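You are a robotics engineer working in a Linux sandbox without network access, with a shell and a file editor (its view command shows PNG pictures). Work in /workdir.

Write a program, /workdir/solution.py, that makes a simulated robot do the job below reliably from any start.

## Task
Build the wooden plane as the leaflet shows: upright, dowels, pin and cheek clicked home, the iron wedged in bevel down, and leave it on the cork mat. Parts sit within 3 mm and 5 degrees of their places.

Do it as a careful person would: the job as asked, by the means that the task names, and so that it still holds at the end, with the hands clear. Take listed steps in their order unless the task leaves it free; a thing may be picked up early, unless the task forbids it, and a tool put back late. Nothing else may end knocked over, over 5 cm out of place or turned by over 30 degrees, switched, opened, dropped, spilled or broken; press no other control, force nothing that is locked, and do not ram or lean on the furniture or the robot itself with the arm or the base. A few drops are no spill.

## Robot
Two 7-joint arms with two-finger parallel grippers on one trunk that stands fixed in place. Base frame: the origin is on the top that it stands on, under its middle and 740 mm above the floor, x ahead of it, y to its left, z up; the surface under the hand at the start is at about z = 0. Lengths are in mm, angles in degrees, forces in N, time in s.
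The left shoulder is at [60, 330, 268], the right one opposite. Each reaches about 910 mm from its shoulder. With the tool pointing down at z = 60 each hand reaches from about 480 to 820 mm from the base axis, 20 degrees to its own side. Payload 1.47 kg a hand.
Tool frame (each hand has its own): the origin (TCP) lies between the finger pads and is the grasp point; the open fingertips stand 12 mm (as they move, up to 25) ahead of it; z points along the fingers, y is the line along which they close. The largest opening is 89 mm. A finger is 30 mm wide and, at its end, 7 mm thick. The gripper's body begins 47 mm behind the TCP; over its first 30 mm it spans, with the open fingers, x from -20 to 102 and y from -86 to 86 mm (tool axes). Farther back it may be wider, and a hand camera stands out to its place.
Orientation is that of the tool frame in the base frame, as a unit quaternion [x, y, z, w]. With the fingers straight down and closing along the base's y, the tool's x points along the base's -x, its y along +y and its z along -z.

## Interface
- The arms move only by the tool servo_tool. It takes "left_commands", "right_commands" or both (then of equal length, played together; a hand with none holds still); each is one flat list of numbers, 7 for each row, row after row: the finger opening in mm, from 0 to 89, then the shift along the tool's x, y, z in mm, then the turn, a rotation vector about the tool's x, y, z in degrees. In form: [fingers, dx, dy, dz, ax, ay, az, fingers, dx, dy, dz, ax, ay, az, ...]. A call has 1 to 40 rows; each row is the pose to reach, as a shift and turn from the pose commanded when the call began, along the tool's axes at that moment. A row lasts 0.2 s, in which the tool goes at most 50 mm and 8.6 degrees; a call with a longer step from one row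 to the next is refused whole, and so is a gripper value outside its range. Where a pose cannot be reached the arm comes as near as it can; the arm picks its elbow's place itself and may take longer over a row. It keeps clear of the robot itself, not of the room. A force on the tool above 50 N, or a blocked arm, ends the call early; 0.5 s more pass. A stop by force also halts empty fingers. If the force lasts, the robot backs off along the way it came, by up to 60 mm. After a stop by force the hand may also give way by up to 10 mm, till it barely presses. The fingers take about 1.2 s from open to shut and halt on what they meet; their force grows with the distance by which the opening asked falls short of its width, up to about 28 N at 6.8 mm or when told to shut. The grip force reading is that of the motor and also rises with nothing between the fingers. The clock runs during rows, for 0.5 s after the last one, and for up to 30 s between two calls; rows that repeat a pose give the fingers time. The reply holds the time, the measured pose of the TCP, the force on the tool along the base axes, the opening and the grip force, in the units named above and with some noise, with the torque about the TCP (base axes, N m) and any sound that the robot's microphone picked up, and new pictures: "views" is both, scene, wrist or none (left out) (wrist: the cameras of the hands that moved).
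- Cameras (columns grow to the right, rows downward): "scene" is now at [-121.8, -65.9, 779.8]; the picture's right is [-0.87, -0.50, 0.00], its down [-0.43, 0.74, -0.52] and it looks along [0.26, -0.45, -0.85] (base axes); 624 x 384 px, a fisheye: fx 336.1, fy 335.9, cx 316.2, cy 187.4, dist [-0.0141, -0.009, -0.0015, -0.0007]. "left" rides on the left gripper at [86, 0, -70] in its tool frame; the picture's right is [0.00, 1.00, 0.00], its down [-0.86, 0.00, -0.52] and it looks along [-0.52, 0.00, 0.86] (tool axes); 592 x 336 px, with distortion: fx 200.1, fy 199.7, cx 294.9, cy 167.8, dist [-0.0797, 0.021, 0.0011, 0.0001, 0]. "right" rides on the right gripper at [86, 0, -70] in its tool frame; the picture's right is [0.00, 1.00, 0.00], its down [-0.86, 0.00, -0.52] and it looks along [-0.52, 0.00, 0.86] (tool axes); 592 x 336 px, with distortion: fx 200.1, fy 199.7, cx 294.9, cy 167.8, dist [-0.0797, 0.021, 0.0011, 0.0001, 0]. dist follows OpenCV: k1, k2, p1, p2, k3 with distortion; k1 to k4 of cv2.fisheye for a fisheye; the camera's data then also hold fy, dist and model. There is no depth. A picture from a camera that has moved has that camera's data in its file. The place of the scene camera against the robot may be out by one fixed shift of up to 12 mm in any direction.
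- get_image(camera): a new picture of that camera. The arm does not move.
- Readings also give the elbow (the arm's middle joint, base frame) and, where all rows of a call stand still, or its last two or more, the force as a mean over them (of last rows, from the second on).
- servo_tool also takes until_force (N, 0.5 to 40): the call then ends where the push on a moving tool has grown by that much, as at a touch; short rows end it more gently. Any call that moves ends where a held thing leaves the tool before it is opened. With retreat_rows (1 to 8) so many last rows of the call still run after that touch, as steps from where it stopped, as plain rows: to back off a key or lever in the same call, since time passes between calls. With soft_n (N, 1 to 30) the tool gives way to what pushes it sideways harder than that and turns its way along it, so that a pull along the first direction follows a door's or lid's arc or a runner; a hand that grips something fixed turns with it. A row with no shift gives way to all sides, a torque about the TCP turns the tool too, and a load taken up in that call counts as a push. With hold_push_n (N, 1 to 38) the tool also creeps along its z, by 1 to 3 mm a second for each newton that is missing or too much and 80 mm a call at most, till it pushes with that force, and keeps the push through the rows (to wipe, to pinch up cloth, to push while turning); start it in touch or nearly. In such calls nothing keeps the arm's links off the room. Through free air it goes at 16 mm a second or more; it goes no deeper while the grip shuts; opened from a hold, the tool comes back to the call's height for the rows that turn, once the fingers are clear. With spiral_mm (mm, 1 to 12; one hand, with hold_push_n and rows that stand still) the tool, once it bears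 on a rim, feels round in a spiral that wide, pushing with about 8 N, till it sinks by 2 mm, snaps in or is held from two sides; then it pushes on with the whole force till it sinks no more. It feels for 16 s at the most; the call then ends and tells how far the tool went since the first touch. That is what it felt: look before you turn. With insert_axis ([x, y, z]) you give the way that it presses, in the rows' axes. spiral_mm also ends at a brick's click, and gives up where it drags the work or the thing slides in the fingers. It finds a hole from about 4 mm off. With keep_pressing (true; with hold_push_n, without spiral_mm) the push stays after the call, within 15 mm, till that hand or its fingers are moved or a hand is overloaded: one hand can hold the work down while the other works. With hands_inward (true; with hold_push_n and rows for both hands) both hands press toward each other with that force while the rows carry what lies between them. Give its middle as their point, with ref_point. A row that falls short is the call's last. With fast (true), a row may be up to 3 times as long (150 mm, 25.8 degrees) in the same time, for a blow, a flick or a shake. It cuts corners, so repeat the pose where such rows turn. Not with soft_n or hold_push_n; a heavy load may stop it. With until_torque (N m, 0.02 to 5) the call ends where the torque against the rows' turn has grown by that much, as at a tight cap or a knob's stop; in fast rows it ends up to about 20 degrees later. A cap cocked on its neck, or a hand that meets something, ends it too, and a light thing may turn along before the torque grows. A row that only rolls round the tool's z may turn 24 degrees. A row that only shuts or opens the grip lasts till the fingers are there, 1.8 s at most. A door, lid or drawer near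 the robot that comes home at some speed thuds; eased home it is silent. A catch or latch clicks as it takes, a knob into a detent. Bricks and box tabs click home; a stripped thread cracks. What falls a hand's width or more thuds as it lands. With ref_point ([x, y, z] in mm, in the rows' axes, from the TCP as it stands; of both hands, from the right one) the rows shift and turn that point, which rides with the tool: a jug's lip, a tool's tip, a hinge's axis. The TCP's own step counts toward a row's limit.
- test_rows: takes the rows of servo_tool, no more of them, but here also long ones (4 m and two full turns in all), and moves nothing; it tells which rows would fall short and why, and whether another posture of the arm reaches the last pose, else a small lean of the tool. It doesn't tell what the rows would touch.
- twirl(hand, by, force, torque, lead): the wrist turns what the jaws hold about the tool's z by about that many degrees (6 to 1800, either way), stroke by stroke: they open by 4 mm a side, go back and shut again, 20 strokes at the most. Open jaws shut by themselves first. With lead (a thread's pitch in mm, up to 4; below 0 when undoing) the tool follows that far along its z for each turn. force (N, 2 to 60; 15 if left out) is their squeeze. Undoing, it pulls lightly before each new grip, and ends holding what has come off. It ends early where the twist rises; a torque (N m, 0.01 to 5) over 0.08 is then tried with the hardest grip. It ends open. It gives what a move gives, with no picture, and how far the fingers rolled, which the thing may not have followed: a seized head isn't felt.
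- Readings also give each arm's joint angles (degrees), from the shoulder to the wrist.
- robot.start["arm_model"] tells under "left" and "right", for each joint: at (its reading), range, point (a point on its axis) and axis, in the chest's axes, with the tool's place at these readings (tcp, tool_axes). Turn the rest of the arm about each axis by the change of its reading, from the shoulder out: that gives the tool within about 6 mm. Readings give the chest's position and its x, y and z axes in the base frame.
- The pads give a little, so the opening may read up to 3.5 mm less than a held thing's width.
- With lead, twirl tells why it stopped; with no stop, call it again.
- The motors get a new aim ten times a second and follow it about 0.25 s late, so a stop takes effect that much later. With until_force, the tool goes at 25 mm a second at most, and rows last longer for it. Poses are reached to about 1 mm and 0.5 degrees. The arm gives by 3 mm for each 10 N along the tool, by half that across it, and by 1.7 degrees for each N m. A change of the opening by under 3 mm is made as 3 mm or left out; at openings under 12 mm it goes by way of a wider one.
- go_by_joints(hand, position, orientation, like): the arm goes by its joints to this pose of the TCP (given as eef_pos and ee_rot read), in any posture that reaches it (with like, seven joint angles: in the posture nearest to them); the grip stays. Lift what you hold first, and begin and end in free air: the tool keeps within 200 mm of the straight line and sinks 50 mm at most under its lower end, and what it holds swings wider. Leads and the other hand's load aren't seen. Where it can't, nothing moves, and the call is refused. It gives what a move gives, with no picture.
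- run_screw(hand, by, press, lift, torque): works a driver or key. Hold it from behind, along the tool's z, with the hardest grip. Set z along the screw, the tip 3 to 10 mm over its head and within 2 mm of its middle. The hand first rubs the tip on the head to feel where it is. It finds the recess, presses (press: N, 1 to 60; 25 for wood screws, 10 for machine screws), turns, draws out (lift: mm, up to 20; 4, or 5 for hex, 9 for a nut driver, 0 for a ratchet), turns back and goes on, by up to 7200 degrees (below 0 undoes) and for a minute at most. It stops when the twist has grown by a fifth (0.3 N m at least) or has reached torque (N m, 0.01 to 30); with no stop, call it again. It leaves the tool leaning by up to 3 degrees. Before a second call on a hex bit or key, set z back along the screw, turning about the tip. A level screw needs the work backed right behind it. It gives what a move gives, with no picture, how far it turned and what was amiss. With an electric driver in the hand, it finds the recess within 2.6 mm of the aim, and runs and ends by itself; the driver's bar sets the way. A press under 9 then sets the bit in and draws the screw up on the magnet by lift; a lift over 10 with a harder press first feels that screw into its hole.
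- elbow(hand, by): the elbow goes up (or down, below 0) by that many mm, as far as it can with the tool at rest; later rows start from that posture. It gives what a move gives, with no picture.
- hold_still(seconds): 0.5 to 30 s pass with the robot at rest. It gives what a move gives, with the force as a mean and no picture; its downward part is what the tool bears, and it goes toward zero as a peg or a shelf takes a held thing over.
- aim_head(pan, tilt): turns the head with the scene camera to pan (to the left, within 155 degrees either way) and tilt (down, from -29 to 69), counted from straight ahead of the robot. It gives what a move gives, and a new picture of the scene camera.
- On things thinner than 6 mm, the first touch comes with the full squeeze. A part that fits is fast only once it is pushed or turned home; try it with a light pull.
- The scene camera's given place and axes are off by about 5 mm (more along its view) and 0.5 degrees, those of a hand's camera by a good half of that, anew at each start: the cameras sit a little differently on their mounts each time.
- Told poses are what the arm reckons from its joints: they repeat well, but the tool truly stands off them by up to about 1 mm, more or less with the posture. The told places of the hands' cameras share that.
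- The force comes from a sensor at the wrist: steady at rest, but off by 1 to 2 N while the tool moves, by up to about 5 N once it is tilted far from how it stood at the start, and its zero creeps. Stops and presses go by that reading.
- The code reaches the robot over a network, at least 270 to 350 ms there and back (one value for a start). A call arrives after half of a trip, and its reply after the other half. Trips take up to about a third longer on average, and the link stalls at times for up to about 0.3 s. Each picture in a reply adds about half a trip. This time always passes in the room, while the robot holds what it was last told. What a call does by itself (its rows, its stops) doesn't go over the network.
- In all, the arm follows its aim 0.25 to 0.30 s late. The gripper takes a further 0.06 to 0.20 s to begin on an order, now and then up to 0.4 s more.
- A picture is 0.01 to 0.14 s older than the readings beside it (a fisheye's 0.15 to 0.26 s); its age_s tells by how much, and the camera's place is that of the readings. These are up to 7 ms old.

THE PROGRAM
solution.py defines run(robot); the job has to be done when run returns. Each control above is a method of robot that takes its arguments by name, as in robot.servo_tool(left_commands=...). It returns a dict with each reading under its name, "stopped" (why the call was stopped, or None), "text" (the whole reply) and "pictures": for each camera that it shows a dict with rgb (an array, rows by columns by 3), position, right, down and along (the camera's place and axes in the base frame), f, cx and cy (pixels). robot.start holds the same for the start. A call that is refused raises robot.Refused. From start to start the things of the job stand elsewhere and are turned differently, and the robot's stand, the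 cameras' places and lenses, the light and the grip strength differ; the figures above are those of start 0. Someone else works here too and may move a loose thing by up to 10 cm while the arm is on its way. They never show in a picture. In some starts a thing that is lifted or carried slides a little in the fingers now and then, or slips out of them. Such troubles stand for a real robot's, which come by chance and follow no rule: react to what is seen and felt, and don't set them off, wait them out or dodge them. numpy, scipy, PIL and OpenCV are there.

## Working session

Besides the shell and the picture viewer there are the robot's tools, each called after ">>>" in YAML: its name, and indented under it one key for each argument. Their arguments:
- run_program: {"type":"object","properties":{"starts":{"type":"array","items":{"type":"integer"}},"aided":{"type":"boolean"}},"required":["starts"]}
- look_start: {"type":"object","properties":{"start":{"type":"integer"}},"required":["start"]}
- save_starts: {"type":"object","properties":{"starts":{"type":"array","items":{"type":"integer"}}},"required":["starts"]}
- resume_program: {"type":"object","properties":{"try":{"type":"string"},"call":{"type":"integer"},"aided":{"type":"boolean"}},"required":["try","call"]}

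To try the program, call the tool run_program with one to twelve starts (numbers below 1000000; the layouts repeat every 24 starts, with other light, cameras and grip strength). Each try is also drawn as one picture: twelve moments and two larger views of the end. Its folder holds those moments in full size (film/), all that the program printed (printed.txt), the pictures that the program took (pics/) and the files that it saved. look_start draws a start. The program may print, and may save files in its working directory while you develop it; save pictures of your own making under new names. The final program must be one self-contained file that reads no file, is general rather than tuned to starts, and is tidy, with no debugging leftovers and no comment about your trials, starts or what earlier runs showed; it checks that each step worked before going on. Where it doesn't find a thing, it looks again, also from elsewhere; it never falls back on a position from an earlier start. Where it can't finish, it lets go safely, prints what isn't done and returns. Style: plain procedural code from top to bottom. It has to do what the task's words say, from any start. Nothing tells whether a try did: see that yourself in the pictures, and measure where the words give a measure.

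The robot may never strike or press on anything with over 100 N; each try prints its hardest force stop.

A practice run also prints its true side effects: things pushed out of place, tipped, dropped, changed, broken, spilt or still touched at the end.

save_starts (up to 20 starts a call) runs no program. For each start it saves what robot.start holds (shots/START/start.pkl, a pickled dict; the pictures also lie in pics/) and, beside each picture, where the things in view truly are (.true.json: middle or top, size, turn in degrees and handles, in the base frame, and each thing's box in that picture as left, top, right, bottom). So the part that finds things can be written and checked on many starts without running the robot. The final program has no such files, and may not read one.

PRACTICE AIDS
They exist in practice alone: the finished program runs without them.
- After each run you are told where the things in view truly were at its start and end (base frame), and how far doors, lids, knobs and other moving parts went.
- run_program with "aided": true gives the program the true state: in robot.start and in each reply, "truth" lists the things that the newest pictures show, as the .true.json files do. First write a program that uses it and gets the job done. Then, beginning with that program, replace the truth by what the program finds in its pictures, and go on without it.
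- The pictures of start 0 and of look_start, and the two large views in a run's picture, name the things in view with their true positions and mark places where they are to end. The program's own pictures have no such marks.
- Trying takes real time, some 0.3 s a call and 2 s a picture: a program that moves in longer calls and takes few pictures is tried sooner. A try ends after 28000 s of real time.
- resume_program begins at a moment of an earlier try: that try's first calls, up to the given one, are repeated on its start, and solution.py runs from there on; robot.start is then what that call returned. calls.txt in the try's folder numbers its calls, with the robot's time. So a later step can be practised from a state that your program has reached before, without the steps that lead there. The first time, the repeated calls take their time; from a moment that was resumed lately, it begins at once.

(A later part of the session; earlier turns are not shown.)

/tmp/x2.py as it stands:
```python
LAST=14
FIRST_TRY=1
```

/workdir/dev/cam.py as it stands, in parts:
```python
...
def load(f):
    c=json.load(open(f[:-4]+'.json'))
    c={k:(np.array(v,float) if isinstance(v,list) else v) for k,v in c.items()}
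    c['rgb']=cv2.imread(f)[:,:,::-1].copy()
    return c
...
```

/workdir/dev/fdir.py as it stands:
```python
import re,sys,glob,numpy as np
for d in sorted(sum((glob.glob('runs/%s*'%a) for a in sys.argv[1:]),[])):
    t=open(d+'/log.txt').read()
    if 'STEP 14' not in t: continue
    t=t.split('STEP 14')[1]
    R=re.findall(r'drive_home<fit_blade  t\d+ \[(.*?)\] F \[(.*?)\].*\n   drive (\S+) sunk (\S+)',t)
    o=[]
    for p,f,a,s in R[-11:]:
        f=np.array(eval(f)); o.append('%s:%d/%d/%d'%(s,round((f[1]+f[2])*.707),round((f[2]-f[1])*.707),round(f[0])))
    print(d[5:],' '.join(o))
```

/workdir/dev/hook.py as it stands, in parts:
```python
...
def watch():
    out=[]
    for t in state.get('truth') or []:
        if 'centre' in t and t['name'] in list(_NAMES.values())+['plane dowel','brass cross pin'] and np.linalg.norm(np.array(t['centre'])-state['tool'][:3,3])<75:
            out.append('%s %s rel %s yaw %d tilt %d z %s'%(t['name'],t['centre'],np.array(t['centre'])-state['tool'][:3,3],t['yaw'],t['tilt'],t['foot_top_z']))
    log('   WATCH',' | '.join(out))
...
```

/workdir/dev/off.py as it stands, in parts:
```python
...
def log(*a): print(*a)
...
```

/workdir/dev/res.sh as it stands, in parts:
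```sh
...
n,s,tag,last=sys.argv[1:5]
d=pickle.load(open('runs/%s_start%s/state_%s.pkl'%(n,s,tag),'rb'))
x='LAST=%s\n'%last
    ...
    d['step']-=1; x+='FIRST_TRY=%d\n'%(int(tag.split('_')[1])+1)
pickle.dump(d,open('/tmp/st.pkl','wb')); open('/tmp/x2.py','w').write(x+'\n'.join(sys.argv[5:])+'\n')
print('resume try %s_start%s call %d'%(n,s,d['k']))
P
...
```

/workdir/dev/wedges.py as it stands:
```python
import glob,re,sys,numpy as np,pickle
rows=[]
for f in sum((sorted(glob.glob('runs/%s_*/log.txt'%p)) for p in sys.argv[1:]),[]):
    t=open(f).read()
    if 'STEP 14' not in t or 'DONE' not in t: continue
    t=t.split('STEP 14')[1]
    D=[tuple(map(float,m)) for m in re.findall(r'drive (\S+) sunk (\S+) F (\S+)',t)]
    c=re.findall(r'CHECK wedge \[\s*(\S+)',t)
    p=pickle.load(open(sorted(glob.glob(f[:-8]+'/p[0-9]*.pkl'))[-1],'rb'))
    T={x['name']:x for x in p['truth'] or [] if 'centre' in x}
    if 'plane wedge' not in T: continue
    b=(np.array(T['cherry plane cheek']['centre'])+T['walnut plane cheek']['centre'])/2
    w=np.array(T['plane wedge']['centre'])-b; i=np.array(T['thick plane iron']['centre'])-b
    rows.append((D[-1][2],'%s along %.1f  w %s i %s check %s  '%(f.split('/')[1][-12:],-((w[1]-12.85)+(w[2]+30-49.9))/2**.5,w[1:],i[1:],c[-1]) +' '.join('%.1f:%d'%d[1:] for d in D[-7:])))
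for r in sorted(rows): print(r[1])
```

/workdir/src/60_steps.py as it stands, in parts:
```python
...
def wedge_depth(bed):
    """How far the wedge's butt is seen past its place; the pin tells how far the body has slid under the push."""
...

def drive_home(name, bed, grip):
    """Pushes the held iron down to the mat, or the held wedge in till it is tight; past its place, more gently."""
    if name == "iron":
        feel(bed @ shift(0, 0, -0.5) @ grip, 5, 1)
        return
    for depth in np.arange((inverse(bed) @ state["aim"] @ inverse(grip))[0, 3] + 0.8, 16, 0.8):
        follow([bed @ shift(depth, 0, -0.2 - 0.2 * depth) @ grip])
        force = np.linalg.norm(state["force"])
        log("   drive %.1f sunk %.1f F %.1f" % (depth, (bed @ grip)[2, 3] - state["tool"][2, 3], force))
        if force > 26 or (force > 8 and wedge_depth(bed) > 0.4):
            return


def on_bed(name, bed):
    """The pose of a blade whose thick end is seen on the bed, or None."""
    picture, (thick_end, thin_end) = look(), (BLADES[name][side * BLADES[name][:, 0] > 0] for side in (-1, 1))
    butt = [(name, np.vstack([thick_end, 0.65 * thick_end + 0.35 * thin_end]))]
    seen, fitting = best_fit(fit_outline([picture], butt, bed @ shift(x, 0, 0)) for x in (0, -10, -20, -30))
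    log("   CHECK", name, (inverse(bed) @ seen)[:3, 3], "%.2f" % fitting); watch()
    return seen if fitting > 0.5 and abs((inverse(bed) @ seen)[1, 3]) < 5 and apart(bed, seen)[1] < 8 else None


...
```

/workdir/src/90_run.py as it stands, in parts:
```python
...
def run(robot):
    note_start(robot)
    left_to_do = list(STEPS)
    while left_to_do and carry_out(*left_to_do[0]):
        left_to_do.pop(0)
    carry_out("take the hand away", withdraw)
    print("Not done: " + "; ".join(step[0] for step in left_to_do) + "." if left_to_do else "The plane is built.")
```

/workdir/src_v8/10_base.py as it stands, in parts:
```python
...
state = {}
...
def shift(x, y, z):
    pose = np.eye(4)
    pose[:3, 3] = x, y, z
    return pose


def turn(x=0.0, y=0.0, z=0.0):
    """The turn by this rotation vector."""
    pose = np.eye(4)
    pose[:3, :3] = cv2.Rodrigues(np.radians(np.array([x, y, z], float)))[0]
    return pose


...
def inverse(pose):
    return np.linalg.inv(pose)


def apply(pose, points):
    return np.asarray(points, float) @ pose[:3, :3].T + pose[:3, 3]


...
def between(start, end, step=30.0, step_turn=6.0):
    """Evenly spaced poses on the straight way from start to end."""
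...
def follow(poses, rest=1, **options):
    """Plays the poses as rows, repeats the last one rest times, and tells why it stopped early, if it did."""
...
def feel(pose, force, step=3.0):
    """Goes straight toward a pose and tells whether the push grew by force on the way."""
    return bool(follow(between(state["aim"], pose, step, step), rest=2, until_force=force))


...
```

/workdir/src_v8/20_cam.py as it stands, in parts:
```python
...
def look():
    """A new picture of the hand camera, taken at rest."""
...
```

>>> run_program:
  starts: [227,229,234,186,142,210,205,168,218,230,220,231]
  aided: true

```text
start 227: the program ran to its end; ended at 808 s after 416 calls; force stops 0; side effects: none; picture: runs/067_start227/film.png
truly, at the start (base frame, mm): cork mat top [165.0, -330.0, 4.0], turned -90.0 degrees; cherry plane cheek middle [186.0, -331.0, 9.0], turned -88.0 degrees; heel block middle [166.0, -93.0, 20.0], turned -108.0 degrees; toe block middle [74.0, -80.0, 20.0], turned -77.0 degrees; thick plane iron middle [261.0, -550.0, 18.0], turned -87.0 degrees; plane wedge middle [191.0, -554.0, 21.0], turned -87.0 degrees; plane dowel middle [305.0, -45.0, 36.0], turned -94.0 degrees; plane dowel middle [303.0, -79.0, 36.0], turned -94.0 degrees; plane dowel middle [298.0, -147.0, 36.0], turned -94.0 degrees; plane dowel middle [296.0, -181.0, 36.0], turned -94.0 degrees; brass cross pin middle [301.0, -113.0, 36.0], turned -94.0 degrees; walnut plane cheek middle [57.0, -589.0, 5.0], turned -71.0 degrees; ribbed rest middle [226.0, -552.0, 8.0], turned -87.0 degrees; dowel block middle [301.0, -113.0, 12.0], turned -94.0 degrees; wooden plane leaflet middle [475.0, -302.0, 133.0], turned -98.0 degrees; raised panel middle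 [225.0, 108.0, 9.0], turned -90.0 degrees
truly, at the end (base frame, mm): cork mat top [165.0, -330.0, 4.0], turned -90.0 degrees; cherry plane cheek middle [276.0, -334.0, 31.0], turned -90.0 degrees; heel block middle [251.0, -295.0, 30.0], turned -90.0 degrees; toe block middle [251.0, -395.0, 30.0], turned -90.0 degrees; thick plane iron middle [252.0, -314.0, 46.0], turned -90.0 degrees; plane wedge middle [251.0, -321.0, 49.0], turned -91.0 degrees; plane dowel middle [250.0, -261.0, 29.0], turned -90.0 degrees; plane dowel middle [250.0, -307.0, 21.0], turned -91.0 degrees; plane dowel middle [249.0, -388.0, 19.0], turned -90.0 degrees; plane dowel middle [249.0, -409.0, 35.0], turned -90.0 degrees; brass cross pin middle [250.0, -340.0, 40.0], turned -90.0 degrees; walnut plane cheek middle [227.0, -333.0, 31.0], turned -90.0 degrees; wooden plane leaflet middle [475.0, -302.0, 133.0], turned -98.0 degrees; dowel block middle [299.0, -113.0, 12.0], turned -93.0 degrees; ribbed rest middle [226.0, -552.0, 8.0], turned -87.0 degrees; panelled door leaflet middle [479.0, 420.0, 133.0], turned -90.0 degrees

start 229: the program ran to its end; ended at 1093 s after 553 calls; force stops 0; side effects: none; picture: runs/067_start229/film.png
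truly, at the start (base frame, mm): cork mat top [165.0, -330.0, 4.0], turned -90.0 degrees; cherry plane cheek middle [201.0, -338.0, 9.0], turned -90.0 degrees; heel block middle [191.0, -128.0, 20.0], turned -91.0 degrees; toe block middle [88.0, -105.0, 20.0], turned -75.0 degrees; thick plane iron middle [277.0, -573.0, 18.0], turned -111.0 degrees; plane dowel middle [263.0, -23.0, 36.0], turned -84.0 degrees; plane dowel middle [266.0, -57.0, 36.0], turned -84.0 degrees; plane dowel middle [273.0, -125.0, 36.0], turned -84.0 degrees; plane dowel middle [276.0, -158.0, 36.0], turned -84.0 degrees; brass cross pin middle [270.0, -91.0, 36.0], turned -84.0 degrees; walnut plane cheek middle [4.0, -565.0, 5.0], turned -102.0 degrees; wooden plane leaflet middle [475.0, -253.0, 133.0], turned -90.0 degrees; dowel block middle [270.0, -91.0, 12.0], turned -84.0 degrees; ribbed rest middle [245.0, -561.0, 8.0], turned -111.0 degrees; raised panel middle [225.0, 108.0, 9.0], turned -90.0 degrees; raised panel middle [225.0, 200.0, 9.0], turned -90.0 degrees
truly, at the end (base frame, mm): cork mat top [165.0, -330.0, 4.0], turned -90.0 degrees; cherry plane cheek middle [278.0, -333.0, 31.0], turned -90.0 degrees; heel block middle [253.0, -295.0, 30.0], turned -90.0 degrees; toe block middle [253.0, -395.0, 30.0], turned -90.0 degrees; thick plane iron middle [254.0, -314.0, 46.0], turned -90.0 degrees; plane wedge middle [254.0, -321.0, 49.0], turned -90.0 degrees; plane dowel middle [252.0, -261.0, 28.0], turned -90.0 degrees; plane dowel middle [251.0, -307.0, 21.0], turned -90.0 degrees; plane dowel middle [251.0, -387.0, 19.0], turned -90.0 degrees; plane dowel middle [251.0, -409.0, 35.0], turned -90.0 degrees; brass cross pin middle [251.0, -340.0, 39.0], turned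 -90.0 degrees; walnut plane cheek middle [228.0, -333.0, 31.0], turned -90.0 degrees; wooden plane leaflet middle [475.0, -253.0, 133.0], turned -90.0 degrees; dowel block middle [272.0, -91.0, 12.0], turned -84.0 degrees; ribbed rest middle [245.0, -561.0, 8.0], turned -111.0 degrees; panelled door leaflet middle [479.0, 420.0, 133.0], turned -90.0 degrees

start 234: the program ran to its end; ended at 842 s after 425 calls; force stops 0; side effects: none; picture: runs/067_start234/film.png
truly, at the start (base frame, mm): cork mat top [165.0, -330.0, 4.0], turned -90.0 degrees; cherry plane cheek middle [217.0, -320.0, 9.0], turned -86.0 degrees; heel block middle [145.0, -77.0, 20.0], turned -97.0 degrees; toe block middle [4.0, -153.0, 20.0], turned -106.0 degrees; thick plane iron middle [266.0, -576.0, 18.0], turned -67.0 degrees; plane wedge middle [202.0, -604.0, 21.0], turned -67.0 degrees; plane dowel middle [238.0, -40.0, 36.0], turned -83.0 degrees; plane dowel middle [242.0, -74.0, 36.0], turned -83.0 degrees; plane dowel middle [250.0, -141.0, 36.0], turned -83.0 degrees; plane dowel middle [255.0, -175.0, 36.0], turned -83.0 degrees; brass cross pin middle [246.0, -107.0, 36.0], turned -83.0 degrees; walnut plane cheek middle [64.0, -616.0, 5.0], turned -72.0 degrees; wooden plane leaflet middle [476.0, -197.0, 133.0], turned -87.0 degrees; dowel block middle [246.0, -107.0, 12.0], turned -83.0 degrees; ribbed rest middle [234.0, -590.0, 8.0], turned -67.0 degrees; raised panel middle [225.0, 108.0, 9.0], turned -90.0 degrees
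truly, at the end (base frame, mm): cork mat top [165.0, -330.0, 4.0], turned -90.0 degrees; cherry plane cheek middle [278.0, -337.0, 31.0], turned -90.0 degrees; heel block middle [253.0, -299.0, 30.0], turned -90.0 degrees; toe block middle [253.0, -398.0, 30.0], turned -90.0 degrees; thick plane iron middle [253.0, -317.0, 46.0], turned -90.0 degrees; plane wedge middle [254.0, -325.0, 49.0], turned -90.0 degrees; plane dowel middle [251.0, -265.0, 29.0], turned -90.0 degrees; plane dowel middle [252.0, -311.0, 21.0], turned -90.0 degrees; plane dowel middle [252.0, -391.0, 19.0], turned 90.0 degrees; plane dowel middle [252.0, -413.0, 35.0], turned 90.0 degrees; brass cross pin middle [252.0, -344.0, 40.0], turned -90.0 degrees; walnut plane cheek middle [229.0, -337.0, 31.0], turned -90.0 degrees; wooden plane leaflet middle [476.0, -197.0, 133.0], turned -87.0 degrees; dowel block middle [244.0, -108.0, 12.0], turned -83.0 degrees; ribbed rest middle [234.0, -590.0, 8.0], turned -67.0 degrees; panelled door leaflet middle [479.0, 420.0, 133.0], turned -90.0 degrees

start 186: the program ran to its end; ended at 770 s after 384 calls; force stops 0; side effects: none; picture: runs/067_start186/film.png
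truly, at the start (base frame, mm): cork mat top [165.0, -330.0, 4.0], turned -90.0 degrees; cherry plane cheek middle [217.0, -320.0, 9.0], turned -86.0 degrees; heel block middle [145.0, -77.0, 20.0], turned -97.0 degrees; toe block middle [4.0, -153.0, 20.0], turned -106.0 degrees; thick plane iron middle [266.0, -576.0, 18.0], turned -67.0 degrees; plane wedge middle [202.0, -604.0, 21.0], turned -67.0 degrees; plane dowel middle [238.0, -40.0, 36.0], turned -83.0 degrees; plane dowel middle [242.0, -74.0, 36.0], turned -83.0 degrees; plane dowel middle [250.0, -141.0, 36.0], turned -83.0 degrees; plane dowel middle [255.0, -175.0, 36.0], turned -83.0 degrees; brass cross pin middle [246.0, -107.0, 36.0], turned -83.0 degrees; walnut plane cheek middle [64.0, -616.0, 5.0], turned -72.0 degrees; wooden plane leaflet middle [476.0, -197.0, 133.0], turned -87.0 degrees; dowel block middle [246.0, -107.0, 12.0], turned -83.0 degrees; ribbed rest middle [234.0, -590.0, 8.0], turned -67.0 degrees; raised panel middle [225.0, 108.0, 9.0], turned -90.0 degrees
truly, at the end (base frame, mm): cork mat top [165.0, -330.0, 4.0], turned -90.0 degrees; cherry plane cheek middle [277.0, -334.0, 31.0], turned -91.0 degrees; heel block middle [253.0, -296.0, 30.0], turned -91.0 degrees; toe block middle [252.0, -395.0, 31.0], turned -91.0 degrees; thick plane iron middle [254.0, -314.0, 46.0], turned -91.0 degrees; plane wedge middle [253.0, -322.0, 49.0], turned -90.0 degrees; plane dowel middle [252.0, -262.0, 29.0], turned -91.0 degrees; plane dowel middle [251.0, -308.0, 21.0], turned -91.0 degrees; plane dowel middle [250.0, -388.0, 19.0], turned -91.0 degrees; plane dowel middle [250.0, -410.0, 35.0], turned 89.0 degrees; brass cross pin middle [251.0, -341.0, 40.0], turned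 -91.0 degrees; walnut plane cheek middle [228.0, -334.0, 31.0], turned -91.0 degrees; wooden plane leaflet middle [476.0, -197.0, 133.0], turned -87.0 degrees; dowel block middle [247.0, -107.0, 12.0], turned -83.0 degrees; ribbed rest middle [234.0, -590.0, 8.0], turned -67.0 degrees; panelled door leaflet middle [479.0, 420.0, 133.0], turned -90.0 degrees

start 142: the program ran to its end; ended at 820 s after 415 calls; force stops 0; side effects: none; picture: runs/067_start142/film.png
truly, at the start (base frame, mm): cork mat top [165.0, -330.0, 4.0], turned -90.0 degrees; cherry plane cheek middle [187.0, -323.0, 9.0], turned -98.0 degrees; heel block middle [150.0, -118.0, 20.0], turned -75.0 degrees; toe block middle [20.0, -103.0, 20.0], turned -91.0 degrees; thick plane iron middle [231.0, -547.0, 18.0], turned -92.0 degrees; plane wedge middle [161.0, -545.0, 21.0], turned -92.0 degrees; plane dowel middle [258.0, -44.0, 36.0], turned -90.0 degrees; plane dowel middle [258.0, -78.0, 36.0], turned -90.0 degrees; plane dowel middle [259.0, -146.0, 36.0], turned -90.0 degrees; plane dowel middle [259.0, -180.0, 36.0], turned -90.0 degrees; brass cross pin middle [258.0, -112.0, 36.0], turned -90.0 degrees; walnut plane cheek middle [41.0, -612.0, 5.0], turned -85.0 degrees; wooden plane leaflet middle [451.0, -292.0, 133.0], turned -96.0 degrees; ribbed rest middle [196.0, -546.0, 8.0], turned -92.0 degrees; dowel block middle [258.0, -112.0, 12.0], turned -90.0 degrees; raised panel middle [225.0, 108.0, 9.0], turned -90.0 degrees
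truly, at the end (base frame, mm): cork mat top [165.0, -330.0, 4.0], turned -90.0 degrees; cherry plane cheek middle [276.0, -332.0, 31.0], turned -90.0 degrees; heel block middle [251.0, -294.0, 30.0], turned -90.0 degrees; toe block middle [251.0, -393.0, 31.0], turned -90.0 degrees; thick plane iron middle [251.0, -313.0, 46.0], turned -90.0 degrees; plane wedge middle [252.0, -320.0, 49.0], turned -89.0 degrees; brass cross pin middle [250.0, -339.0, 40.0], turned -90.0 degrees; walnut plane cheek middle [227.0, -332.0, 31.0], turned -90.0 degrees; wooden plane leaflet middle [451.0, -292.0, 133.0], turned -96.0 degrees; dowel block middle [260.0, -112.0, 12.0], turned -90.0 degrees; ribbed rest middle [196.0, -546.0, 8.0], turned -92.0 degrees; panelled door leaflet middle [479.0, 420.0, 133.0], turned -90.0 degrees; raised panel middle [225.0, 200.0, 9.0], turned -90.0 degrees; raised panel middle [225.0, 108.0, 9.0], turned -90.0 degrees

start 210: the program ran to its end; ended at 762 s after 396 calls; force stops 0; side effects: none; picture: runs/067_start210/film.png
truly, at the start (base frame, mm): cork mat top [165.0, -330.0, 4.0], turned -90.0 degrees; cherry plane cheek middle [217.0, -320.0, 9.0], turned -86.0 degrees; heel block middle [145.0, -77.0, 20.0], turned -97.0 degrees; toe block middle [4.0, -153.0, 20.0], turned -106.0 degrees; thick plane iron middle [266.0, -576.0, 18.0], turned -67.0 degrees; plane wedge middle [202.0, -604.0, 21.0], turned -67.0 degrees; plane dowel middle [242.0, -74.0, 36.0], turned -83.0 degrees; plane dowel middle [250.0, -141.0, 36.0], turned -83.0 degrees; plane dowel middle [255.0, -175.0, 36.0], turned -83.0 degrees; brass cross pin middle [246.0, -107.0, 36.0], turned -83.0 degrees; walnut plane cheek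 middle [64.0, -616.0, 5.0], turned -72.0 degrees; wooden plane leaflet middle [476.0, -197.0, 133.0], turned -87.0 degrees; dowel block middle [246.0, -107.0, 12.0], turned -83.0 degrees; raised panel middle [225.0, 108.0, 9.0], turned -90.0 degrees; ribbed rest middle [234.0, -590.0, 8.0], turned -67.0 degrees; raised panel middle [225.0, 200.0, 9.0], turned -90.0 degrees
truly, at the end (base frame, mm): cork mat top [165.0, -330.0, 4.0], turned -90.0 degrees; cherry plane cheek middle [278.0, -335.0, 31.0], turned -90.0 degrees; heel block middle [253.0, -297.0, 30.0], turned -90.0 degrees; toe block middle [253.0, -396.0, 31.0], turned -90.0 degrees; thick plane iron middle [253.0, -316.0, 46.0], turned -90.0 degrees; plane wedge middle [254.0, -323.0, 49.0], turned -90.0 degrees; brass cross pin middle [252.0, -342.0, 40.0], turned -90.0 degrees; walnut plane cheek middle [228.0, -335.0, 31.0], turned -90.0 degrees; wooden plane leaflet middle [476.0, -197.0, 133.0], turned -87.0 degrees; dowel block middle [248.0, -107.0, 12.0], turned -83.0 degrees; ribbed rest middle [234.0, -590.0, 8.0], turned -67.0 degrees; panelled door leaflet middle [479.0, 420.0, 133.0], turned -90.0 degrees; raised panel middle [225.0, 200.0, 9.0], turned -90.0 degrees; raised panel middle [225.0, 108.0, 9.0], turned -90.0 degrees

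start 205: the program ran to its end; ended at 810 s after 418 calls; force stops 0; side effects: none; picture: runs/067_start205/film.png
truly, at the start (base frame, mm): cork mat top [165.0, -330.0, 4.0], turned -90.0 degrees; cherry plane cheek middle [201.0, -338.0, 9.0], turned -90.0 degrees; heel block middle [191.0, -128.0, 20.0], turned -91.0 degrees; toe block middle [88.0, -105.0, 20.0], turned -75.0 degrees; thick plane iron middle [277.0, -573.0, 18.0], turned -111.0 degrees; plane wedge middle [212.0, -548.0, 21.0], turned -111.0 degrees; plane dowel middle [263.0, -23.0, 36.0], turned -84.0 degrees; plane dowel middle [266.0, -57.0, 36.0], turned -84.0 degrees; plane dowel middle [273.0, -125.0, 36.0], turned -84.0 degrees; plane dowel middle [276.0, -158.0, 36.0], turned -84.0 degrees; brass cross pin middle [270.0, -91.0, 36.0], turned -84.0 degrees; walnut plane cheek middle [4.0, -565.0, 5.0], turned -102.0 degrees; wooden plane leaflet middle [475.0, -253.0, 133.0], turned -90.0 degrees; dowel block middle [270.0, -91.0, 12.0], turned -84.0 degrees; raised panel middle [225.0, 108.0, 9.0], turned -90.0 degrees; ribbed rest middle [245.0, -561.0, 8.0], turned -111.0 degrees
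truly, at the end (base frame, mm): cork mat top [165.0, -330.0, 4.0], turned -90.0 degrees; cherry plane cheek middle [278.0, -331.0, 31.0], turned -90.0 degrees; heel block middle [253.0, -293.0, 30.0], turned -90.0 degrees; toe block middle [253.0, -393.0, 31.0], turned -90.0 degrees; thick plane iron middle [253.0, -312.0, 46.0], turned -90.0 degrees; plane wedge middle [254.0, -319.0, 49.0], turned -89.0 degrees; plane dowel middle [251.0, -259.0, 29.0], turned -90.0 degrees; plane dowel middle [252.0, -305.0, 21.0], turned -90.0 degrees; plane dowel middle [252.0, -385.0, 19.0], turned -90.0 degrees; plane dowel middle [252.0, -407.0, 36.0], turned -90.0 degrees; brass cross pin middle [252.0, -338.0, 40.0], turned -90.0 degrees; walnut plane cheek middle [229.0, -331.0, 31.0], turned -90.0 degrees; wooden plane leaflet middle [475.0, -253.0, 133.0], turned -90.0 degrees; dowel block middle [270.0, -91.0, 12.0], turned -84.0 degrees; ribbed rest middle [245.0, -561.0, 8.0], turned -111.0 degrees; panelled door leaflet middle [479.0, 420.0, 133.0], turned -90.0 degrees

start 168: the program ran to its end; ended at 988 s after 523 calls; force stops 0; side effects: none; picture: runs/067_start168/film.png
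truly, at the start (base frame, mm): cork mat top [165.0, -330.0, 4.0], turned -90.0 degrees; cherry plane cheek middle [193.0, -329.0, 9.0], turned -100.0 degrees; heel block middle [172.0, -112.0, 20.0], turned -115.0 degrees; toe block middle [80.0, -119.0, 20.0], turned -89.0 degrees; thick plane iron middle [243.0, -558.0, 18.0], turned -104.0 degrees; plane wedge middle [175.0, -542.0, 21.0], turned -104.0 degrees; plane dowel middle [280.0, -76.0, 36.0], turned -89.0 degrees; plane dowel middle [281.0, -144.0, 36.0], turned -89.0 degrees; plane dowel middle [281.0, -178.0, 36.0], turned -89.0 degrees; brass cross pin middle [280.0, -110.0, 36.0], turned -89.0 degrees; walnut plane cheek middle [22.0, -527.0, 5.0], turned -72.0 degrees; wooden plane leaflet middle [440.0, -332.0, 133.0], turned -97.0 degrees; dowel block middle [280.0, -110.0, 12.0], turned -89.0 degrees; ribbed rest middle [209.0, -550.0, 8.0], turned -104.0 degrees; raised panel middle [225.0, 108.0, 9.0], turned -90.0 degrees
truly, at the end (base frame, mm): cork mat top [165.0, -330.0, 4.0], turned -90.0 degrees; cherry plane cheek middle [277.0, -335.0, 31.0], turned -90.0 degrees; heel block middle [252.0, -297.0, 30.0], turned -90.0 degrees; toe block middle [252.0, -396.0, 30.0], turned -90.0 degrees; thick plane iron middle [253.0, -316.0, 46.0], turned -90.0 degrees; plane wedge middle [253.0, -322.0, 50.0], turned -90.0 degrees; brass cross pin middle [251.0, -342.0, 40.0], turned -90.0 degrees; walnut plane cheek middle [228.0, -335.0, 31.0], turned -90.0 degrees; wooden plane leaflet middle [440.0, -332.0, 133.0], turned -97.0 degrees; dowel block middle [284.0, -110.0, 12.0], turned -90.0 degrees; ribbed rest middle [209.0, -550.0, 8.0], turned -104.0 degrees; panelled door leaflet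 middle [479.0, 420.0, 133.0], turned -90.0 degrees; raised panel middle [225.0, 200.0, 9.0], turned -90.0 degrees; raised panel middle [225.0, 108.0, 9.0], turned -90.0 degrees

start 218: the program ran to its end; ended at 837 s after 412 calls; force stops 0; side effects: none; picture: runs/067_start218/film.png
truly, at the start (base frame, mm): cork mat top [165.0, -330.0, 4.0], turned -90.0 degrees; cherry plane cheek middle [210.0, -329.0, 9.0], turned -94.0 degrees; heel block middle [191.0, -115.0, 20.0], turned -82.0 degrees; toe block middle [53.0, -147.0, 20.0], turned -92.0 degrees; thick plane iron middle [255.0, -586.0, 18.0], turned -90.0 degrees; plane wedge middle [185.0, -586.0, 21.0], turned -90.0 degrees; plane dowel middle [284.0, -59.0, 36.0], turned -97.0 degrees; plane dowel middle [275.0, -127.0, 36.0], turned -97.0 degrees; plane dowel middle [270.0, -160.0, 36.0], turned -97.0 degrees; brass cross pin middle [279.0, -93.0, 36.0], turned -97.0 degrees; walnut plane cheek middle [73.0, -600.0, 5.0], turned -80.0 degrees; ribbed rest middle [220.0, -586.0, 8.0], turned -90.0 degrees; dowel block middle [279.0, -93.0, 12.0], turned -97.0 degrees; wooden plane leaflet middle [508.0, -321.0, 133.0], turned -94.0 degrees; raised panel middle [225.0, 108.0, 9.0], turned -90.0 degrees; raised panel middle [225.0, 200.0, 9.0], turned -90.0 degrees
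truly, at the end (base frame, mm): cork mat top [165.0, -330.0, 4.0], turned -90.0 degrees; cherry plane cheek middle [274.0, -333.0, 31.0], turned -89.0 degrees; heel block middle [249.0, -296.0, 30.0], turned -89.0 degrees; toe block middle [250.0, -395.0, 31.0], turned -89.0 degrees; thick plane iron middle [249.0, -314.0, 46.0], turned -89.0 degrees; plane wedge middle [250.0, -322.0, 49.0], turned -89.0 degrees; brass cross pin middle [248.0, -340.0, 40.0], turned -89.0 degrees; walnut plane cheek middle [225.0, -334.0, 31.0], turned -89.0 degrees; wooden plane leaflet middle [508.0, -321.0, 133.0], turned -94.0 degrees; dowel block middle [280.0, -93.0, 12.0], turned -97.0 degrees; ribbed rest middle [220.0, -586.0, 8.0], turned -90.0 degrees; panelled door leaflet middle [479.0, 420.0, 133.0], turned -90.0 degrees; raised panel middle [225.0, 200.0, 9.0], turned -90.0 degrees; raised panel middle [225.0, 108.0, 9.0], turned -90.0 degrees

start 230: the program ran to its end; ended at 831 s after 436 calls; force stops 0; side effects: none; picture: runs/067_start230/film.png
truly, at the start (base frame, mm): cork mat top [165.0, -330.0, 4.0], turned -90.0 degrees; cherry plane cheek middle [187.0, -329.0, 9.0], turned -98.0 degrees; heel block middle [166.0, -74.0, 20.0], turned -69.0 degrees; toe block middle [31.0, -143.0, 20.0], turned -113.0 degrees; thick plane iron middle [219.0, -569.0, 18.0], turned -86.0 degrees; plane wedge middle [149.0, -574.0, 21.0], turned -86.0 degrees; plane dowel middle [253.0, -39.0, 36.0], turned -73.0 degrees; plane dowel middle [263.0, -71.0, 36.0], turned -73.0 degrees; plane dowel middle [283.0, -136.0, 36.0], turned -73.0 degrees; plane dowel middle [293.0, -169.0, 36.0], turned -73.0 degrees; brass cross pin middle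 [273.0, -104.0, 36.0], turned -73.0 degrees; walnut plane cheek middle [38.0, -569.0, 5.0], turned -100.0 degrees; ribbed rest middle [184.0, -571.0, 8.0], turned -86.0 degrees; wooden plane leaflet middle [448.0, -228.0, 133.0], turned -88.0 degrees; dowel block middle [273.0, -104.0, 12.0], turned -73.0 degrees; raised panel middle [225.0, 108.0, 9.0], turned -90.0 degrees
truly, at the end (base frame, mm): cork mat top [165.0, -330.0, 4.0], turned -90.0 degrees; cherry plane cheek middle [276.0, -332.0, 30.0], turned -89.0 degrees; heel block middle [251.0, -294.0, 30.0], turned -89.0 degrees; toe block middle [252.0, -394.0, 30.0], turned -89.0 degrees; thick plane iron middle [251.0, -313.0, 46.0], turned -89.0 degrees; plane wedge middle [252.0, -320.0, 49.0], turned -88.0 degrees; brass cross pin middle [250.0, -339.0, 39.0], turned -89.0 degrees; walnut plane cheek middle [227.0, -333.0, 30.0], turned -89.0 degrees; wooden plane leaflet middle [448.0, -228.0, 133.0], turned -88.0 degrees; dowel block middle [272.0, -104.0, 12.0], turned -73.0 degrees; ribbed rest middle [184.0, -571.0, 8.0], turned -86.0 degrees; panelled door leaflet middle [479.0, 420.0, 133.0], turned -90.0 degrees; raised panel middle [225.0, 200.0, 9.0], turned -90.0 degrees; raised panel middle [225.0, 108.0, 9.0], turned -90.0 degrees

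start 220: the program ran to its end; ended at 1229 s after 592 calls; force stops 0; side effects: none; picture: runs/067_start220/film.png
truly, at the start (base frame, mm): cork mat top [165.0, -330.0, 4.0], turned -90.0 degrees; cherry plane cheek middle [223.0, -336.0, 9.0], turned -91.0 degrees; heel block middle [142.0, -94.0, 20.0], turned -83.0 degrees; toe block middle [56.0, -136.0, 20.0], turned -64.0 degrees; thick plane iron middle [246.0, -566.0, 18.0], turned -72.0 degrees; plane wedge middle [180.0, -588.0, 21.0], turned -72.0 degrees; plane dowel middle [289.0, -50.0, 36.0], turned -67.0 degrees; plane dowel middle [302.0, -81.0, 36.0], turned -67.0 degrees; plane dowel middle [329.0, -144.0, 36.0], turned -67.0 degrees; plane dowel middle [342.0, -175.0, 36.0], turned -67.0 degrees; brass cross pin middle [316.0, -112.0, 36.0], turned -67.0 degrees; walnut plane cheek middle [0.0, -573.0, 5.0], turned -94.0 degrees; dowel block middle [316.0, -112.0, 12.0], turned -67.0 degrees; ribbed rest middle [213.0, -577.0, 8.0], turned -72.0 degrees; raised panel middle [225.0, 108.0, 9.0], turned -90.0 degrees; raised panel middle [225.0, 200.0, 9.0], turned -90.0 degrees
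truly, at the end (base frame, mm): cork mat top [165.0, -330.0, 4.0], turned -90.0 degrees; cherry plane cheek middle [279.0, -334.0, 30.0], turned -90.0 degrees; heel block middle [254.0, -296.0, 30.0], turned -90.0 degrees; toe block middle [254.0, -395.0, 30.0], turned -90.0 degrees; thick plane iron middle [255.0, -314.0, 46.0], turned -90.0 degrees; plane wedge middle [254.0, -321.0, 49.0], turned -90.0 degrees; plane dowel middle [252.0, -262.0, 28.0], turned -90.0 degrees; plane dowel middle [252.0, -308.0, 20.0], turned -90.0 degrees; plane dowel middle [253.0, -388.0, 18.0], turned -90.0 degrees; plane dowel middle [253.0, -410.0, 34.0], turned -90.0 degrees; brass cross pin middle [253.0, -341.0, 39.0], turned -90.0 degrees; walnut plane cheek middle [229.0, -334.0, 30.0], turned -90.0 degrees; wooden plane leaflet middle [454.0, -451.0, 133.0], turned -77.0 degrees; dowel block middle [316.0, -112.0, 12.0], turned -67.0 degrees; ribbed rest middle [229.0, -578.0, 8.0], turned -75.0 degrees; panelled door leaflet middle [479.0, 420.0, 133.0], turned -90.0 degrees

start 231: the program ran to its end; ended at 745 s after 396 calls; force stops 0; side effects: none; picture: runs/067_start231/film.png
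truly, at the start (base frame, mm): cork mat top [165.0, -330.0, 4.0], turned -90.0 degrees; cherry plane cheek middle [216.0, -337.0, 9.0], turned -91.0 degrees; heel block middle [156.0, -82.0, 20.0], turned -100.0 degrees; toe block middle [48.0, -126.0, 20.0], turned -64.0 degrees; thick plane iron middle [233.0, -602.0, 18.0], turned -119.0 degrees; plane wedge middle [171.0, -568.0, 21.0], turned -119.0 degrees; plane dowel middle [255.0, -1.0, 36.0], turned -90.0 degrees; plane dowel middle [255.0, -35.0, 36.0], turned -90.0 degrees; plane dowel middle [255.0, -103.0, 36.0], turned -90.0 degrees; plane dowel middle [255.0, -137.0, 36.0], turned -90.0 degrees; brass cross pin middle [255.0, -69.0, 36.0], turned -90.0 degrees; walnut plane cheek middle [-9.0, -564.0, 5.0], turned -86.0 degrees; ribbed rest middle [202.0, -585.0, 8.0], turned -119.0 degrees; wooden plane leaflet middle [468.0, -262.0, 133.0], turned -87.0 degrees; dowel block middle [255.0, -69.0, 12.0], turned -90.0 degrees; raised panel middle [225.0, 108.0, 9.0], turned -90.0 degrees
truly, at the end (base frame, mm): cork mat top [165.0, -330.0, 4.0], turned -90.0 degrees; cherry plane cheek middle [278.0, -333.0, 31.0], turned -90.0 degrees; heel block middle [253.0, -295.0, 30.0], turned -90.0 degrees; toe block middle [253.0, -394.0, 31.0], turned -90.0 degrees; thick plane iron middle [254.0, -314.0, 46.0], turned -90.0 degrees; plane wedge middle [254.0, -321.0, 49.0], turned -90.0 degrees; brass cross pin middle [252.0, -340.0, 40.0], turned -90.0 degrees; walnut plane cheek middle [228.0, -333.0, 31.0], turned -90.0 degrees; wooden plane leaflet middle [468.0, -262.0, 133.0], turned -87.0 degrees; dowel block middle [257.0, -69.0, 12.0], turned -89.0 degrees; ribbed rest middle [202.0,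 -585.0, 8.0], turned -119.0 degrees; panelled door leaflet middle [479.0, 420.0, 133.0], turned -90.0 degrees; raised panel middle [225.0, 200.0, 9.0], turned -90.0 degrees; raised panel middle [225.0, 108.0, 9.0], turned -90.0 degrees
```

```bash
cd /workdir && python dev/fdir.py 067; python dev/wedges.py 067 | cut -c1-75; for s in 227 231; do awk '/STEP 14/,/DONE/' runs/067_start$s/log.txt | awk '/feel<feed_blade/,0' | grep -v -E 'look|WATCH' | cut -c1-130 | sed 's/ q .*//'; done | head -70
```

```text
067_start142 -4.4:5/1/1 -4.0:6/1/0 -3.6:7/2/2 -3.2:9/4/0 -3.0:7/3/0 -2.4:12/5/1 -2.0:10/4/1 -1.5:10/7/-1 -1.1:13/9/-1 -0.7:13/9/-1 -0.1:14/8/1
067_start168 -2.9:7/3/-1 -2.7:9/5/-4 -2.2:12/6/-2 -1.8:11/8/-4 -1.5:11/7/-2 -1.1:12/7/-1 -0.8:14/9/-2 -0.1:14/11/-4 0.1:15/10/-2 0.3:19/13/-2 0.5:23/14/-2
067_start186 -2.7:4/0/2 -2.6:3/1/1 -2.0:6/2/1 -1.8:5/2/2 -1.4:7/2/2 -0.8:9/4/1 -0.4:6/3/1 -0.0:8/5/2 0.4:8/5/2 0.8:8/4/2 1.3:11/6/1
067_start205 -3.1:4/2/0 -2.9:4/2/0 -2.3:7/3/-1 -2.0:7/4/-1 -1.8:8/4/-1 -1.5:7/4/-1 -1.2:10/5/1 -0.7:9/6/-1 -0.1:10/6/-1 0.5:13/7/0 0.9:12/9/-2
067_start210 -3.3:4/1/0 -3.1:3/1/-1 -2.1:6/2/-1 -1.9:5/2/-1 -1.9:7/2/0 -1.4:8/3/-1 -0.9:10/5/0 -0.6:11/5/0 -0.1:9/6/-2 0.2:10/5/0 0.7:12/8/-3
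067_start218 -3.0:2/2/0 -2.8:2/2/0 -2.4:5/2/1 -2.1:5/4/-1 -1.8:6/4/0 -1.4:9/6/-2 -0.6:9/5/0 -0.2:8/6/-2 0.0:12/7/-1 0.5:9/7/0 1.0:11/8/-2
067_start220 -2.0:7/3/1 -1.4:10/6/1 -1.0:9/7/-3 -0.5:9/6/0 -0.0:12/8/0 0.3:11/8/0 0.4:13/8/0 0.5:15/11/0 0.5:19/14/-2 0.6:18/14/-2 0.7:22/15/0
067_start227 -1.4:10/5/-1 -0.9:9/7/-2 -0.4:10/5/-1 -0.0:9/7/-3 0.4:13/8/-1 0.9:10/7/-1 1.2:11/9/-1 1.3:15/12/-4 1.3:20/13/-2 1.4:19/13/-2 1.5:23/15/-3
067_start229 -2.3:7/4/-2 -1.8:10/5/-2 -1.4:8/4/-2 -1.0:9/6/-3 -0.6:9/6/-1 -0.2:12/9/-3 -0.0:12/9/-1 0.1:17/10/0 0.2:18/10/-2 0.1:21/13/-3 0.3:23/15/-3
067_start230 -2.2:10/5/-1 -1.7:8/5/-1 -1.4:9/6/0 -0.9:13/8/-2 -0.4:11/7/-2 -0.1:12/8/0 -0.0:15/11/0 0.1:16/11/-2 0.6:18/13/-3 0.6:18/13/-3 0.7:21/16/-3
067_start231 -3.5:4/2/-1 -3.1:4/1/1 -2.7:6/4/0 -2.3:7/3/1 -2.0:7/5/-2 -1.6:8/5/0 -1.1:9/6/0 -0.8:9/7/0 -0.4:9/7/0 0.1:14/8/1 0.5:12/9/0
067_start234 -4.1:2/2/-1 -3.8:3/2/-1 -3.1:3/2/-1 -2.9:6/4/-2 -2.4:6/3/-2 -2.1:7/4/-1 -1.7:9/4/0 -1.3:8/6/-2 -1.1:9/4/0 -0.6:9/4/0 -0.2:12/6/0
067_start186 along 1.9  w [12. 18.] i [20. 15.] check 5.53  -1.4:7 -0.8:10 
067_start234 along 1.9  w [12. 18.] i [20. 15.] check 6.39  -2.4:7 -2.1:8 -
067_start218 along 2.3  w [11.5 18. ] i [19.5 15. ] check 2.78  -1.8:6 -1.4
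067_start210 along 1.9  w [12. 18.] i [19. 15.] check 4.72  -1.9:7 -1.4:8 -
067_start205 along 1.9  w [12. 18.] i [19. 15.] check 4.29  -1.8:8 -1.5:8 -
067_start231 along 1.9  w [12. 18.] i [19. 15.] check 2.31  -2.0:8 -1.6:9 -
067_start142 along 1.9  w [12. 18.] i [19. 15.] check 1.38  -3.0:8 -2.4:13 
067_start230 along 0.9  w [12.5 19. ] i [19.5 16. ] check 2.61  -0.4:12 -0.
067_start168 along 0.5  w [13. 19.] i [19. 15.] check 3.74  -1.5:13 -1.1:13
067_start220 along 0.5  w [13. 19.] i [20. 16.] check 3.46  -0.0:14 0.3:13 
067_start229 along 1.9  w [12. 18.] i [19. 15.] check 3.55  -0.6:10 -0.2:15
067_start227 along 1.6  w [12.5 18. ] i [19.5 15. ] check 4.91  0.4:15 0.9:
368 feel<feed_blade<fit_blade {'until_force': 8} t740 [251.9, -306.7, 92.9] F [-0.6, 0.1, -0.3] w 38.1
369 release<leave_on_bed<fit_blade  t741 [251.9, -306.3, 93.8] F [-0.6, 1.1, -0.9] w 38.1
370 set_fingers<release<leave_on_bed  t743 [252.4, -307.4, 93.7] F [-0.3, -0.2, -0.2] w 54.0
371 release<leave_on_bed<fit_blade  t746 [252.3, -327.9, 154.8] F [-0.6, 0.1, 0.3] w 54.0
   CHECK wedge [-6.3 -0.9  0. ] 0.78
373 move<grasp<fit_blade  t748 [251.7, -308.5, 146.2] F [-0.7, -0.1, 0.2] w 54.0
374 feel<grasp<fit_blade {'until_force': 8} t753 [251.4, -308.5, 90.0] F [-0.5, 0.1, 0.2] w 54.0
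375 set_fingers<grasp<fit_blade  t755 [251.5, -308.6, 90.2] F [0.0, -0.3, 0.1] w 38.1
376 drive_home<fit_blade  t756 [251.1, -309.4, 90.4] F [-1.2, 1.8, -0.2] w 38.1
   drive -5.7 sunk -4.6 F 2.2
377 drive_home<fit_blade  t758 [251.6, -310.6, 90.0] F [-0.7, 1.4, 0.1] w 38.1
   drive -4.9 sunk -4.2 F 1.6
378 drive_home<fit_blade  t759 [251.5, -311.1, 89.6] F [-0.4, 0.5, 0.1] w 38.1
   drive -4.1 sunk -3.8 F 0.6
379 drive_home<fit_blade  t760 [251.6, -311.2, 89.4] F [-1.0, 0.4, 3.3] w 38.1
   drive -3.3 sunk -3.6 F 3.5
380 drive_home<fit_blade  t762 [251.4, -311.6, 89.1] F [-0.2, 2.1, 3.0] w 38.1
   drive -2.5 sunk -3.3 F 3.7
381 drive_home<fit_blade  t763 [251.5, -311.9, 88.9] F [0.3, 2.5, 3.4] w 38.1
   drive -1.7 sunk -3.1 F 4.2
382 drive_home<fit_blade  t764 [251.5, -312.3, 88.4] F [-0.2, 2.7, 6.2] w 38.1
   drive -0.9 sunk -2.6 F 6.8
383 drive_home<fit_blade  t766 [251.3, -312.7, 87.8] F [-0.2, 2.9, 7.0] w 38.1
   drive -0.1 sunk -2.0 F 7.6
384 drive_home<fit_blade  t767 [251.3, -313.1, 87.5] F [-0.1, 3.1, 7.3] w 38.1
   drive 0.7 sunk -1.7 F 7.9
385 drive_home<fit_blade  t768 [251.4, -313.9, 87.2] F [-0.7, 3.5, 10.6] w 38.1
   drive 1.5 sunk -1.4 F 11.2
   DEPTH -3.9 slid 3.5
387 drive_home<fit_blade  t770 [251.6, -314.4, 86.7] F [-2.4, 1.5, 11.1] w 38.1
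   drive 2.3 sunk -0.9 F 11.5
   DEPTH -3.0 slid 3.4
389 drive_home<fit_blade  t772 [251.8, -314.7, 86.2] F [-0.9, 3.5, 11.2] w 38.1
   drive 3.1 sunk -0.4 F 11.8
   DEPTH -2.7 slid 4.0
391 drive_home<fit_blade  t774 [252.1, -315.2, 85.8] F [-2.6, 1.2, 11.1] w 38.1
   drive 3.9 sunk -0.0 F 11.5
   DEPTH -2.2 slid 3.9
393 drive_home<fit_blade  t776 [252.0, -315.7, 85.4] F [-1.4, 3.6, 14.6] w 38.1
   drive 4.7 sunk 0.4 F 15.1
   DEPTH -1.1 slid 3.5
395 drive_home<fit_blade  t778 [252.1, -316.3, 84.9] F [-1.4, 1.9, 12.2] w 38.1
   drive 5.5 sunk 0.9 F 12.4
   DEPTH -0.3 slid 3.4
397 drive_home<fit_blade  t780 [252.0, -316.6, 84.6] F [-0.8, 1.5, 13.8] w 38.1
   drive 6.3 sunk 1.2 F 13.9
   DEPTH 0.0 slid 3.8
399 drive_home<fit_blade  t781 [252.1, -316.8, 84.5] F [-3.6, 2.1, 19.1] w 38.1
   drive 7.1 sunk 1.3 F 19.5
   DEPTH 0.1 slid 3.7
401 drive_home<fit_blade  t783 [252.0, -317.0, 84.5] F [-2.2, 5.0, 22.9] w 38.1
   drive 7.9 sunk 1.3 F 23.5
   DEPTH 0.2 slid 3.8
403 drive_home<fit_blade  t785 [252.0, -317.2, 84.4] F [-2.2, 4.2, 22.7] w 38.1
   drive 8.7 sunk 1.4 F 23.2
   DEPTH 0.4 slid 3.9
405 drive_home<fit_blade  t787 [252.1, -317.4, 84.3] F [-2.6, 5.6, 26.9] w 38.1
   drive 9.5 sunk 1.5 F 27.6
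406 release<leave_on_bed<fit_blade  t789 [252.0, -317.4, 84.7] F [-0.3, 0.2, 0.9] w 38.1
407 set_fingers<release<leave_on_bed  t791 [252.1, -317.2, 84.9] F [-0.6, 0.2, -0.1] w 54.0
408 release<leave_on_bed<fit_blade  t793 [251.8, -338.3, 145.3] F [-0.7, -0.2, -0.2] w 54.0
   CHECK wedge [ 4.91 -0.88  0.  ] 0.78
   DEPTH 0.1 slid 4.4
== dump 14 after call 410
==== DONE
357 feel<feed_blade<fit_blade {'until_force': 8} t690 [252.8, -305.9, 92.5] F [0.9, -0.3, -0.4] w 38.1
358 release<leave_on_bed<fit_blade  t692 [252.8, -305.8, 92.5] F [0.7, -0.6, -0.4] w 38.1
359 set_fingers<release<leave_on_bed  t694 [253.6, -306.0, 92.2] F [0.8, 0.1, -0.7] w 54.1
360 release<leave_on_bed<fit_blade  t696 [252.7, -326.7, 154.3] F [0.5, 0.2, -0.6] w 54.1
   CHECK wedge [-7.02  0.76  0.  ] 0.77
```

```bash
cd /workdir && python - <<'E'
s=open('src/60_steps.py').read()
a=s.index('def drive_home(name, bed, grip):'); b=s.index('def on_bed')
new='''def drive_home(name, bed, grip):
    """Pushes the held iron down to the mat, or the held wedge in till it is tight; past its place, more gently.

    A loose iron slides forward on the mat and off the foot of the bed. So the wedge that lay on it is first
    rocked up against the pin, till its tip has levered the iron back, and comes down flat as it goes in.
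    """
    if name == "iron":
        feel(bed @ shift(0, 0, -0.5) @ grip, 5, 1)
        return
    grip = shift(-12, 0, 0) @ turn(y=2) @ shift(12, 0, 0) @ grip
    for depth in np.arange((inverse(bed) @ state["aim"] @ inverse(grip))[0, 3], 16, 0.8):
        tip = bed @ shift(45 + depth, 0, LIFT - 0.5 * max(depth - D0, 0)) @ turn(y=0.45 * max(D0 - depth, 0))
        follow(between(state["aim"], tip @ shift(-45, 0, 0) @ grip, 1.5, 1.5))
        force = np.linalg.norm(state["force"])
        log("   drive %.1f sunk %.1f F %.1f" % (depth, (bed @ grip)[2, 3] - state["tool"][2, 3], force))
        look(); watch()
        if force > 26 or (force > 8 and wedge_depth(bed) > 0.4):
            return


'''
s=s[:a]+new+s[b:]
open('src/60_steps.py','w').write(s)
E
cat > dev/resm.sh <<'E'
#!/bin/bash
# resm.sh "NNN:start ..." tag LAST [extra python]
cd /workdir
python - "$@" <<'P'
import pickle,sys,zlib,base64
runs,tag,last=sys.argv[1:4]
B=[]
for r in runs.split():
    n,s=r.split(':'); d=pickle.load(open('runs/%s_start%s/state_%s.pkl'%(n,s,tag),'rb'))
    B.append((d['tool'][:3,3].tolist(),base64.b64encode(zlib.compress(pickle.dumps(d))).decode()))
    print('resume try %s_start%s call %d'%(n,s,d['k']),d['tool'][:3,3])
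open('/tmp/x2.py','w').write('LAST=%s\nBLOBS=%r\n_run=run\ndef run(robot):\n    global BLOB\n    BLOB=min(BLOBS,key=lambda b:np.linalg.norm(np.subtract(b[0],robot.start["right_eef_pos"])))[1]\n    _run(robot)\n'%(last,B)+'\n'.join(sys.argv[4:])+'\n')
P
dev/build.sh - /tmp/x2.py
E
chmod +x dev/resm.sh; python - <<'E'
import numpy as np
exec(open('/workdir/dev/off.py').read())
L=shift(-12,0,0)@turn(y=-2)@shift(12,0,0)
print(apply(L,[[45,0,0],[-45,0,0]]))
E
```

```text
[[ 44.97   0.     1.99]
 [-44.98   0.    -1.15]]
```

```bash
cd /workdir && dev/resm.sh "067:227 067:231 067:234 067:142" 13 14 'LIFT,D0=1.0,2.0'
```

```text
resume try 067_start227 call 346 [ 251.9 -306.8  161.3]
resume try 067_start231 call 335 [ 252.6 -308.   159.5]
resume try 067_start234 call 361 [ 252.  -308.5  159.5]
resume try 067_start142 call 352 [ 250.9 -306.9  160.3]
```

>>> resume_program:
  try: "067_start227"
  call: 346
  aided: true

```text
start 227: the program ran to its end; ended at 1381 s after 336 calls; force stops 0; side effects: none; picture: runs/068_start227/film.png
truly, at the start (base frame, mm): cork mat top [165.0, -330.0, 4.0], turned -90.0 degrees; cherry plane cheek middle [186.0, -331.0, 9.0], turned -88.0 degrees; heel block middle [166.0, -93.0, 20.0], turned -108.0 degrees; toe block middle [74.0, -80.0, 20.0], turned -77.0 degrees; thick plane iron middle [261.0, -550.0, 18.0], turned -87.0 degrees; plane wedge middle [191.0, -554.0, 21.0], turned -87.0 degrees; plane dowel middle [305.0, -45.0, 36.0], turned -94.0 degrees; plane dowel middle [303.0, -79.0, 36.0], turned -94.0 degrees; plane dowel middle [298.0, -147.0, 36.0], turned -94.0 degrees; plane dowel middle [296.0, -181.0, 36.0], turned -94.0 degrees; brass cross pin middle [301.0, -113.0, 36.0],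 turned -94.0 degrees; walnut plane cheek middle [57.0, -589.0, 5.0], turned -71.0 degrees; ribbed rest middle [226.0, -552.0, 8.0], turned -87.0 degrees; dowel block middle [301.0, -113.0, 12.0], turned -94.0 degrees; wooden plane leaflet middle [475.0, -302.0, 133.0], turned -98.0 degrees; raised panel middle [225.0, 108.0, 9.0], turned -90.0 degrees
truly, at the end (base frame, mm): cork mat top [165.0, -330.0, 4.0], turned -90.0 degrees; cherry plane cheek middle [276.0, -331.0, 30.0], turned -90.0 degrees; heel block middle [251.0, -293.0, 30.0], turned -90.0 degrees; toe block middle [252.0, -393.0, 30.0], turned -90.0 degrees; thick plane iron middle [251.0, -313.0, 45.0], turned -90.0 degrees; plane wedge middle [183.0, -549.0, 21.0], turned -87.0 degrees; plane dowel middle [250.0, -259.0, 28.0], turned -90.0 degrees; plane dowel middle [250.0, -305.0, 20.0], turned -90.0 degrees; plane dowel middle [250.0, -385.0, 18.0], turned -90.0 degrees; plane dowel middle [251.0, -407.0, 34.0], turned -90.0 degrees; brass cross pin middle [250.0, -338.0, 39.0], turned -90.0 degrees; walnut plane cheek middle [227.0, -331.0, 30.0], turned -90.0 degrees; ribbed rest middle [215.0, -550.0, 8.0], turned -86.0 degrees; wooden plane leaflet middle [475.0, -302.0, 133.0], turned -98.0 degrees; panelled door leaflet middle [479.0, 420.0, 133.0], turned -90.0 degrees; raised panel middle [225.0, 200.0, 9.0], turned -90.0 degrees
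```

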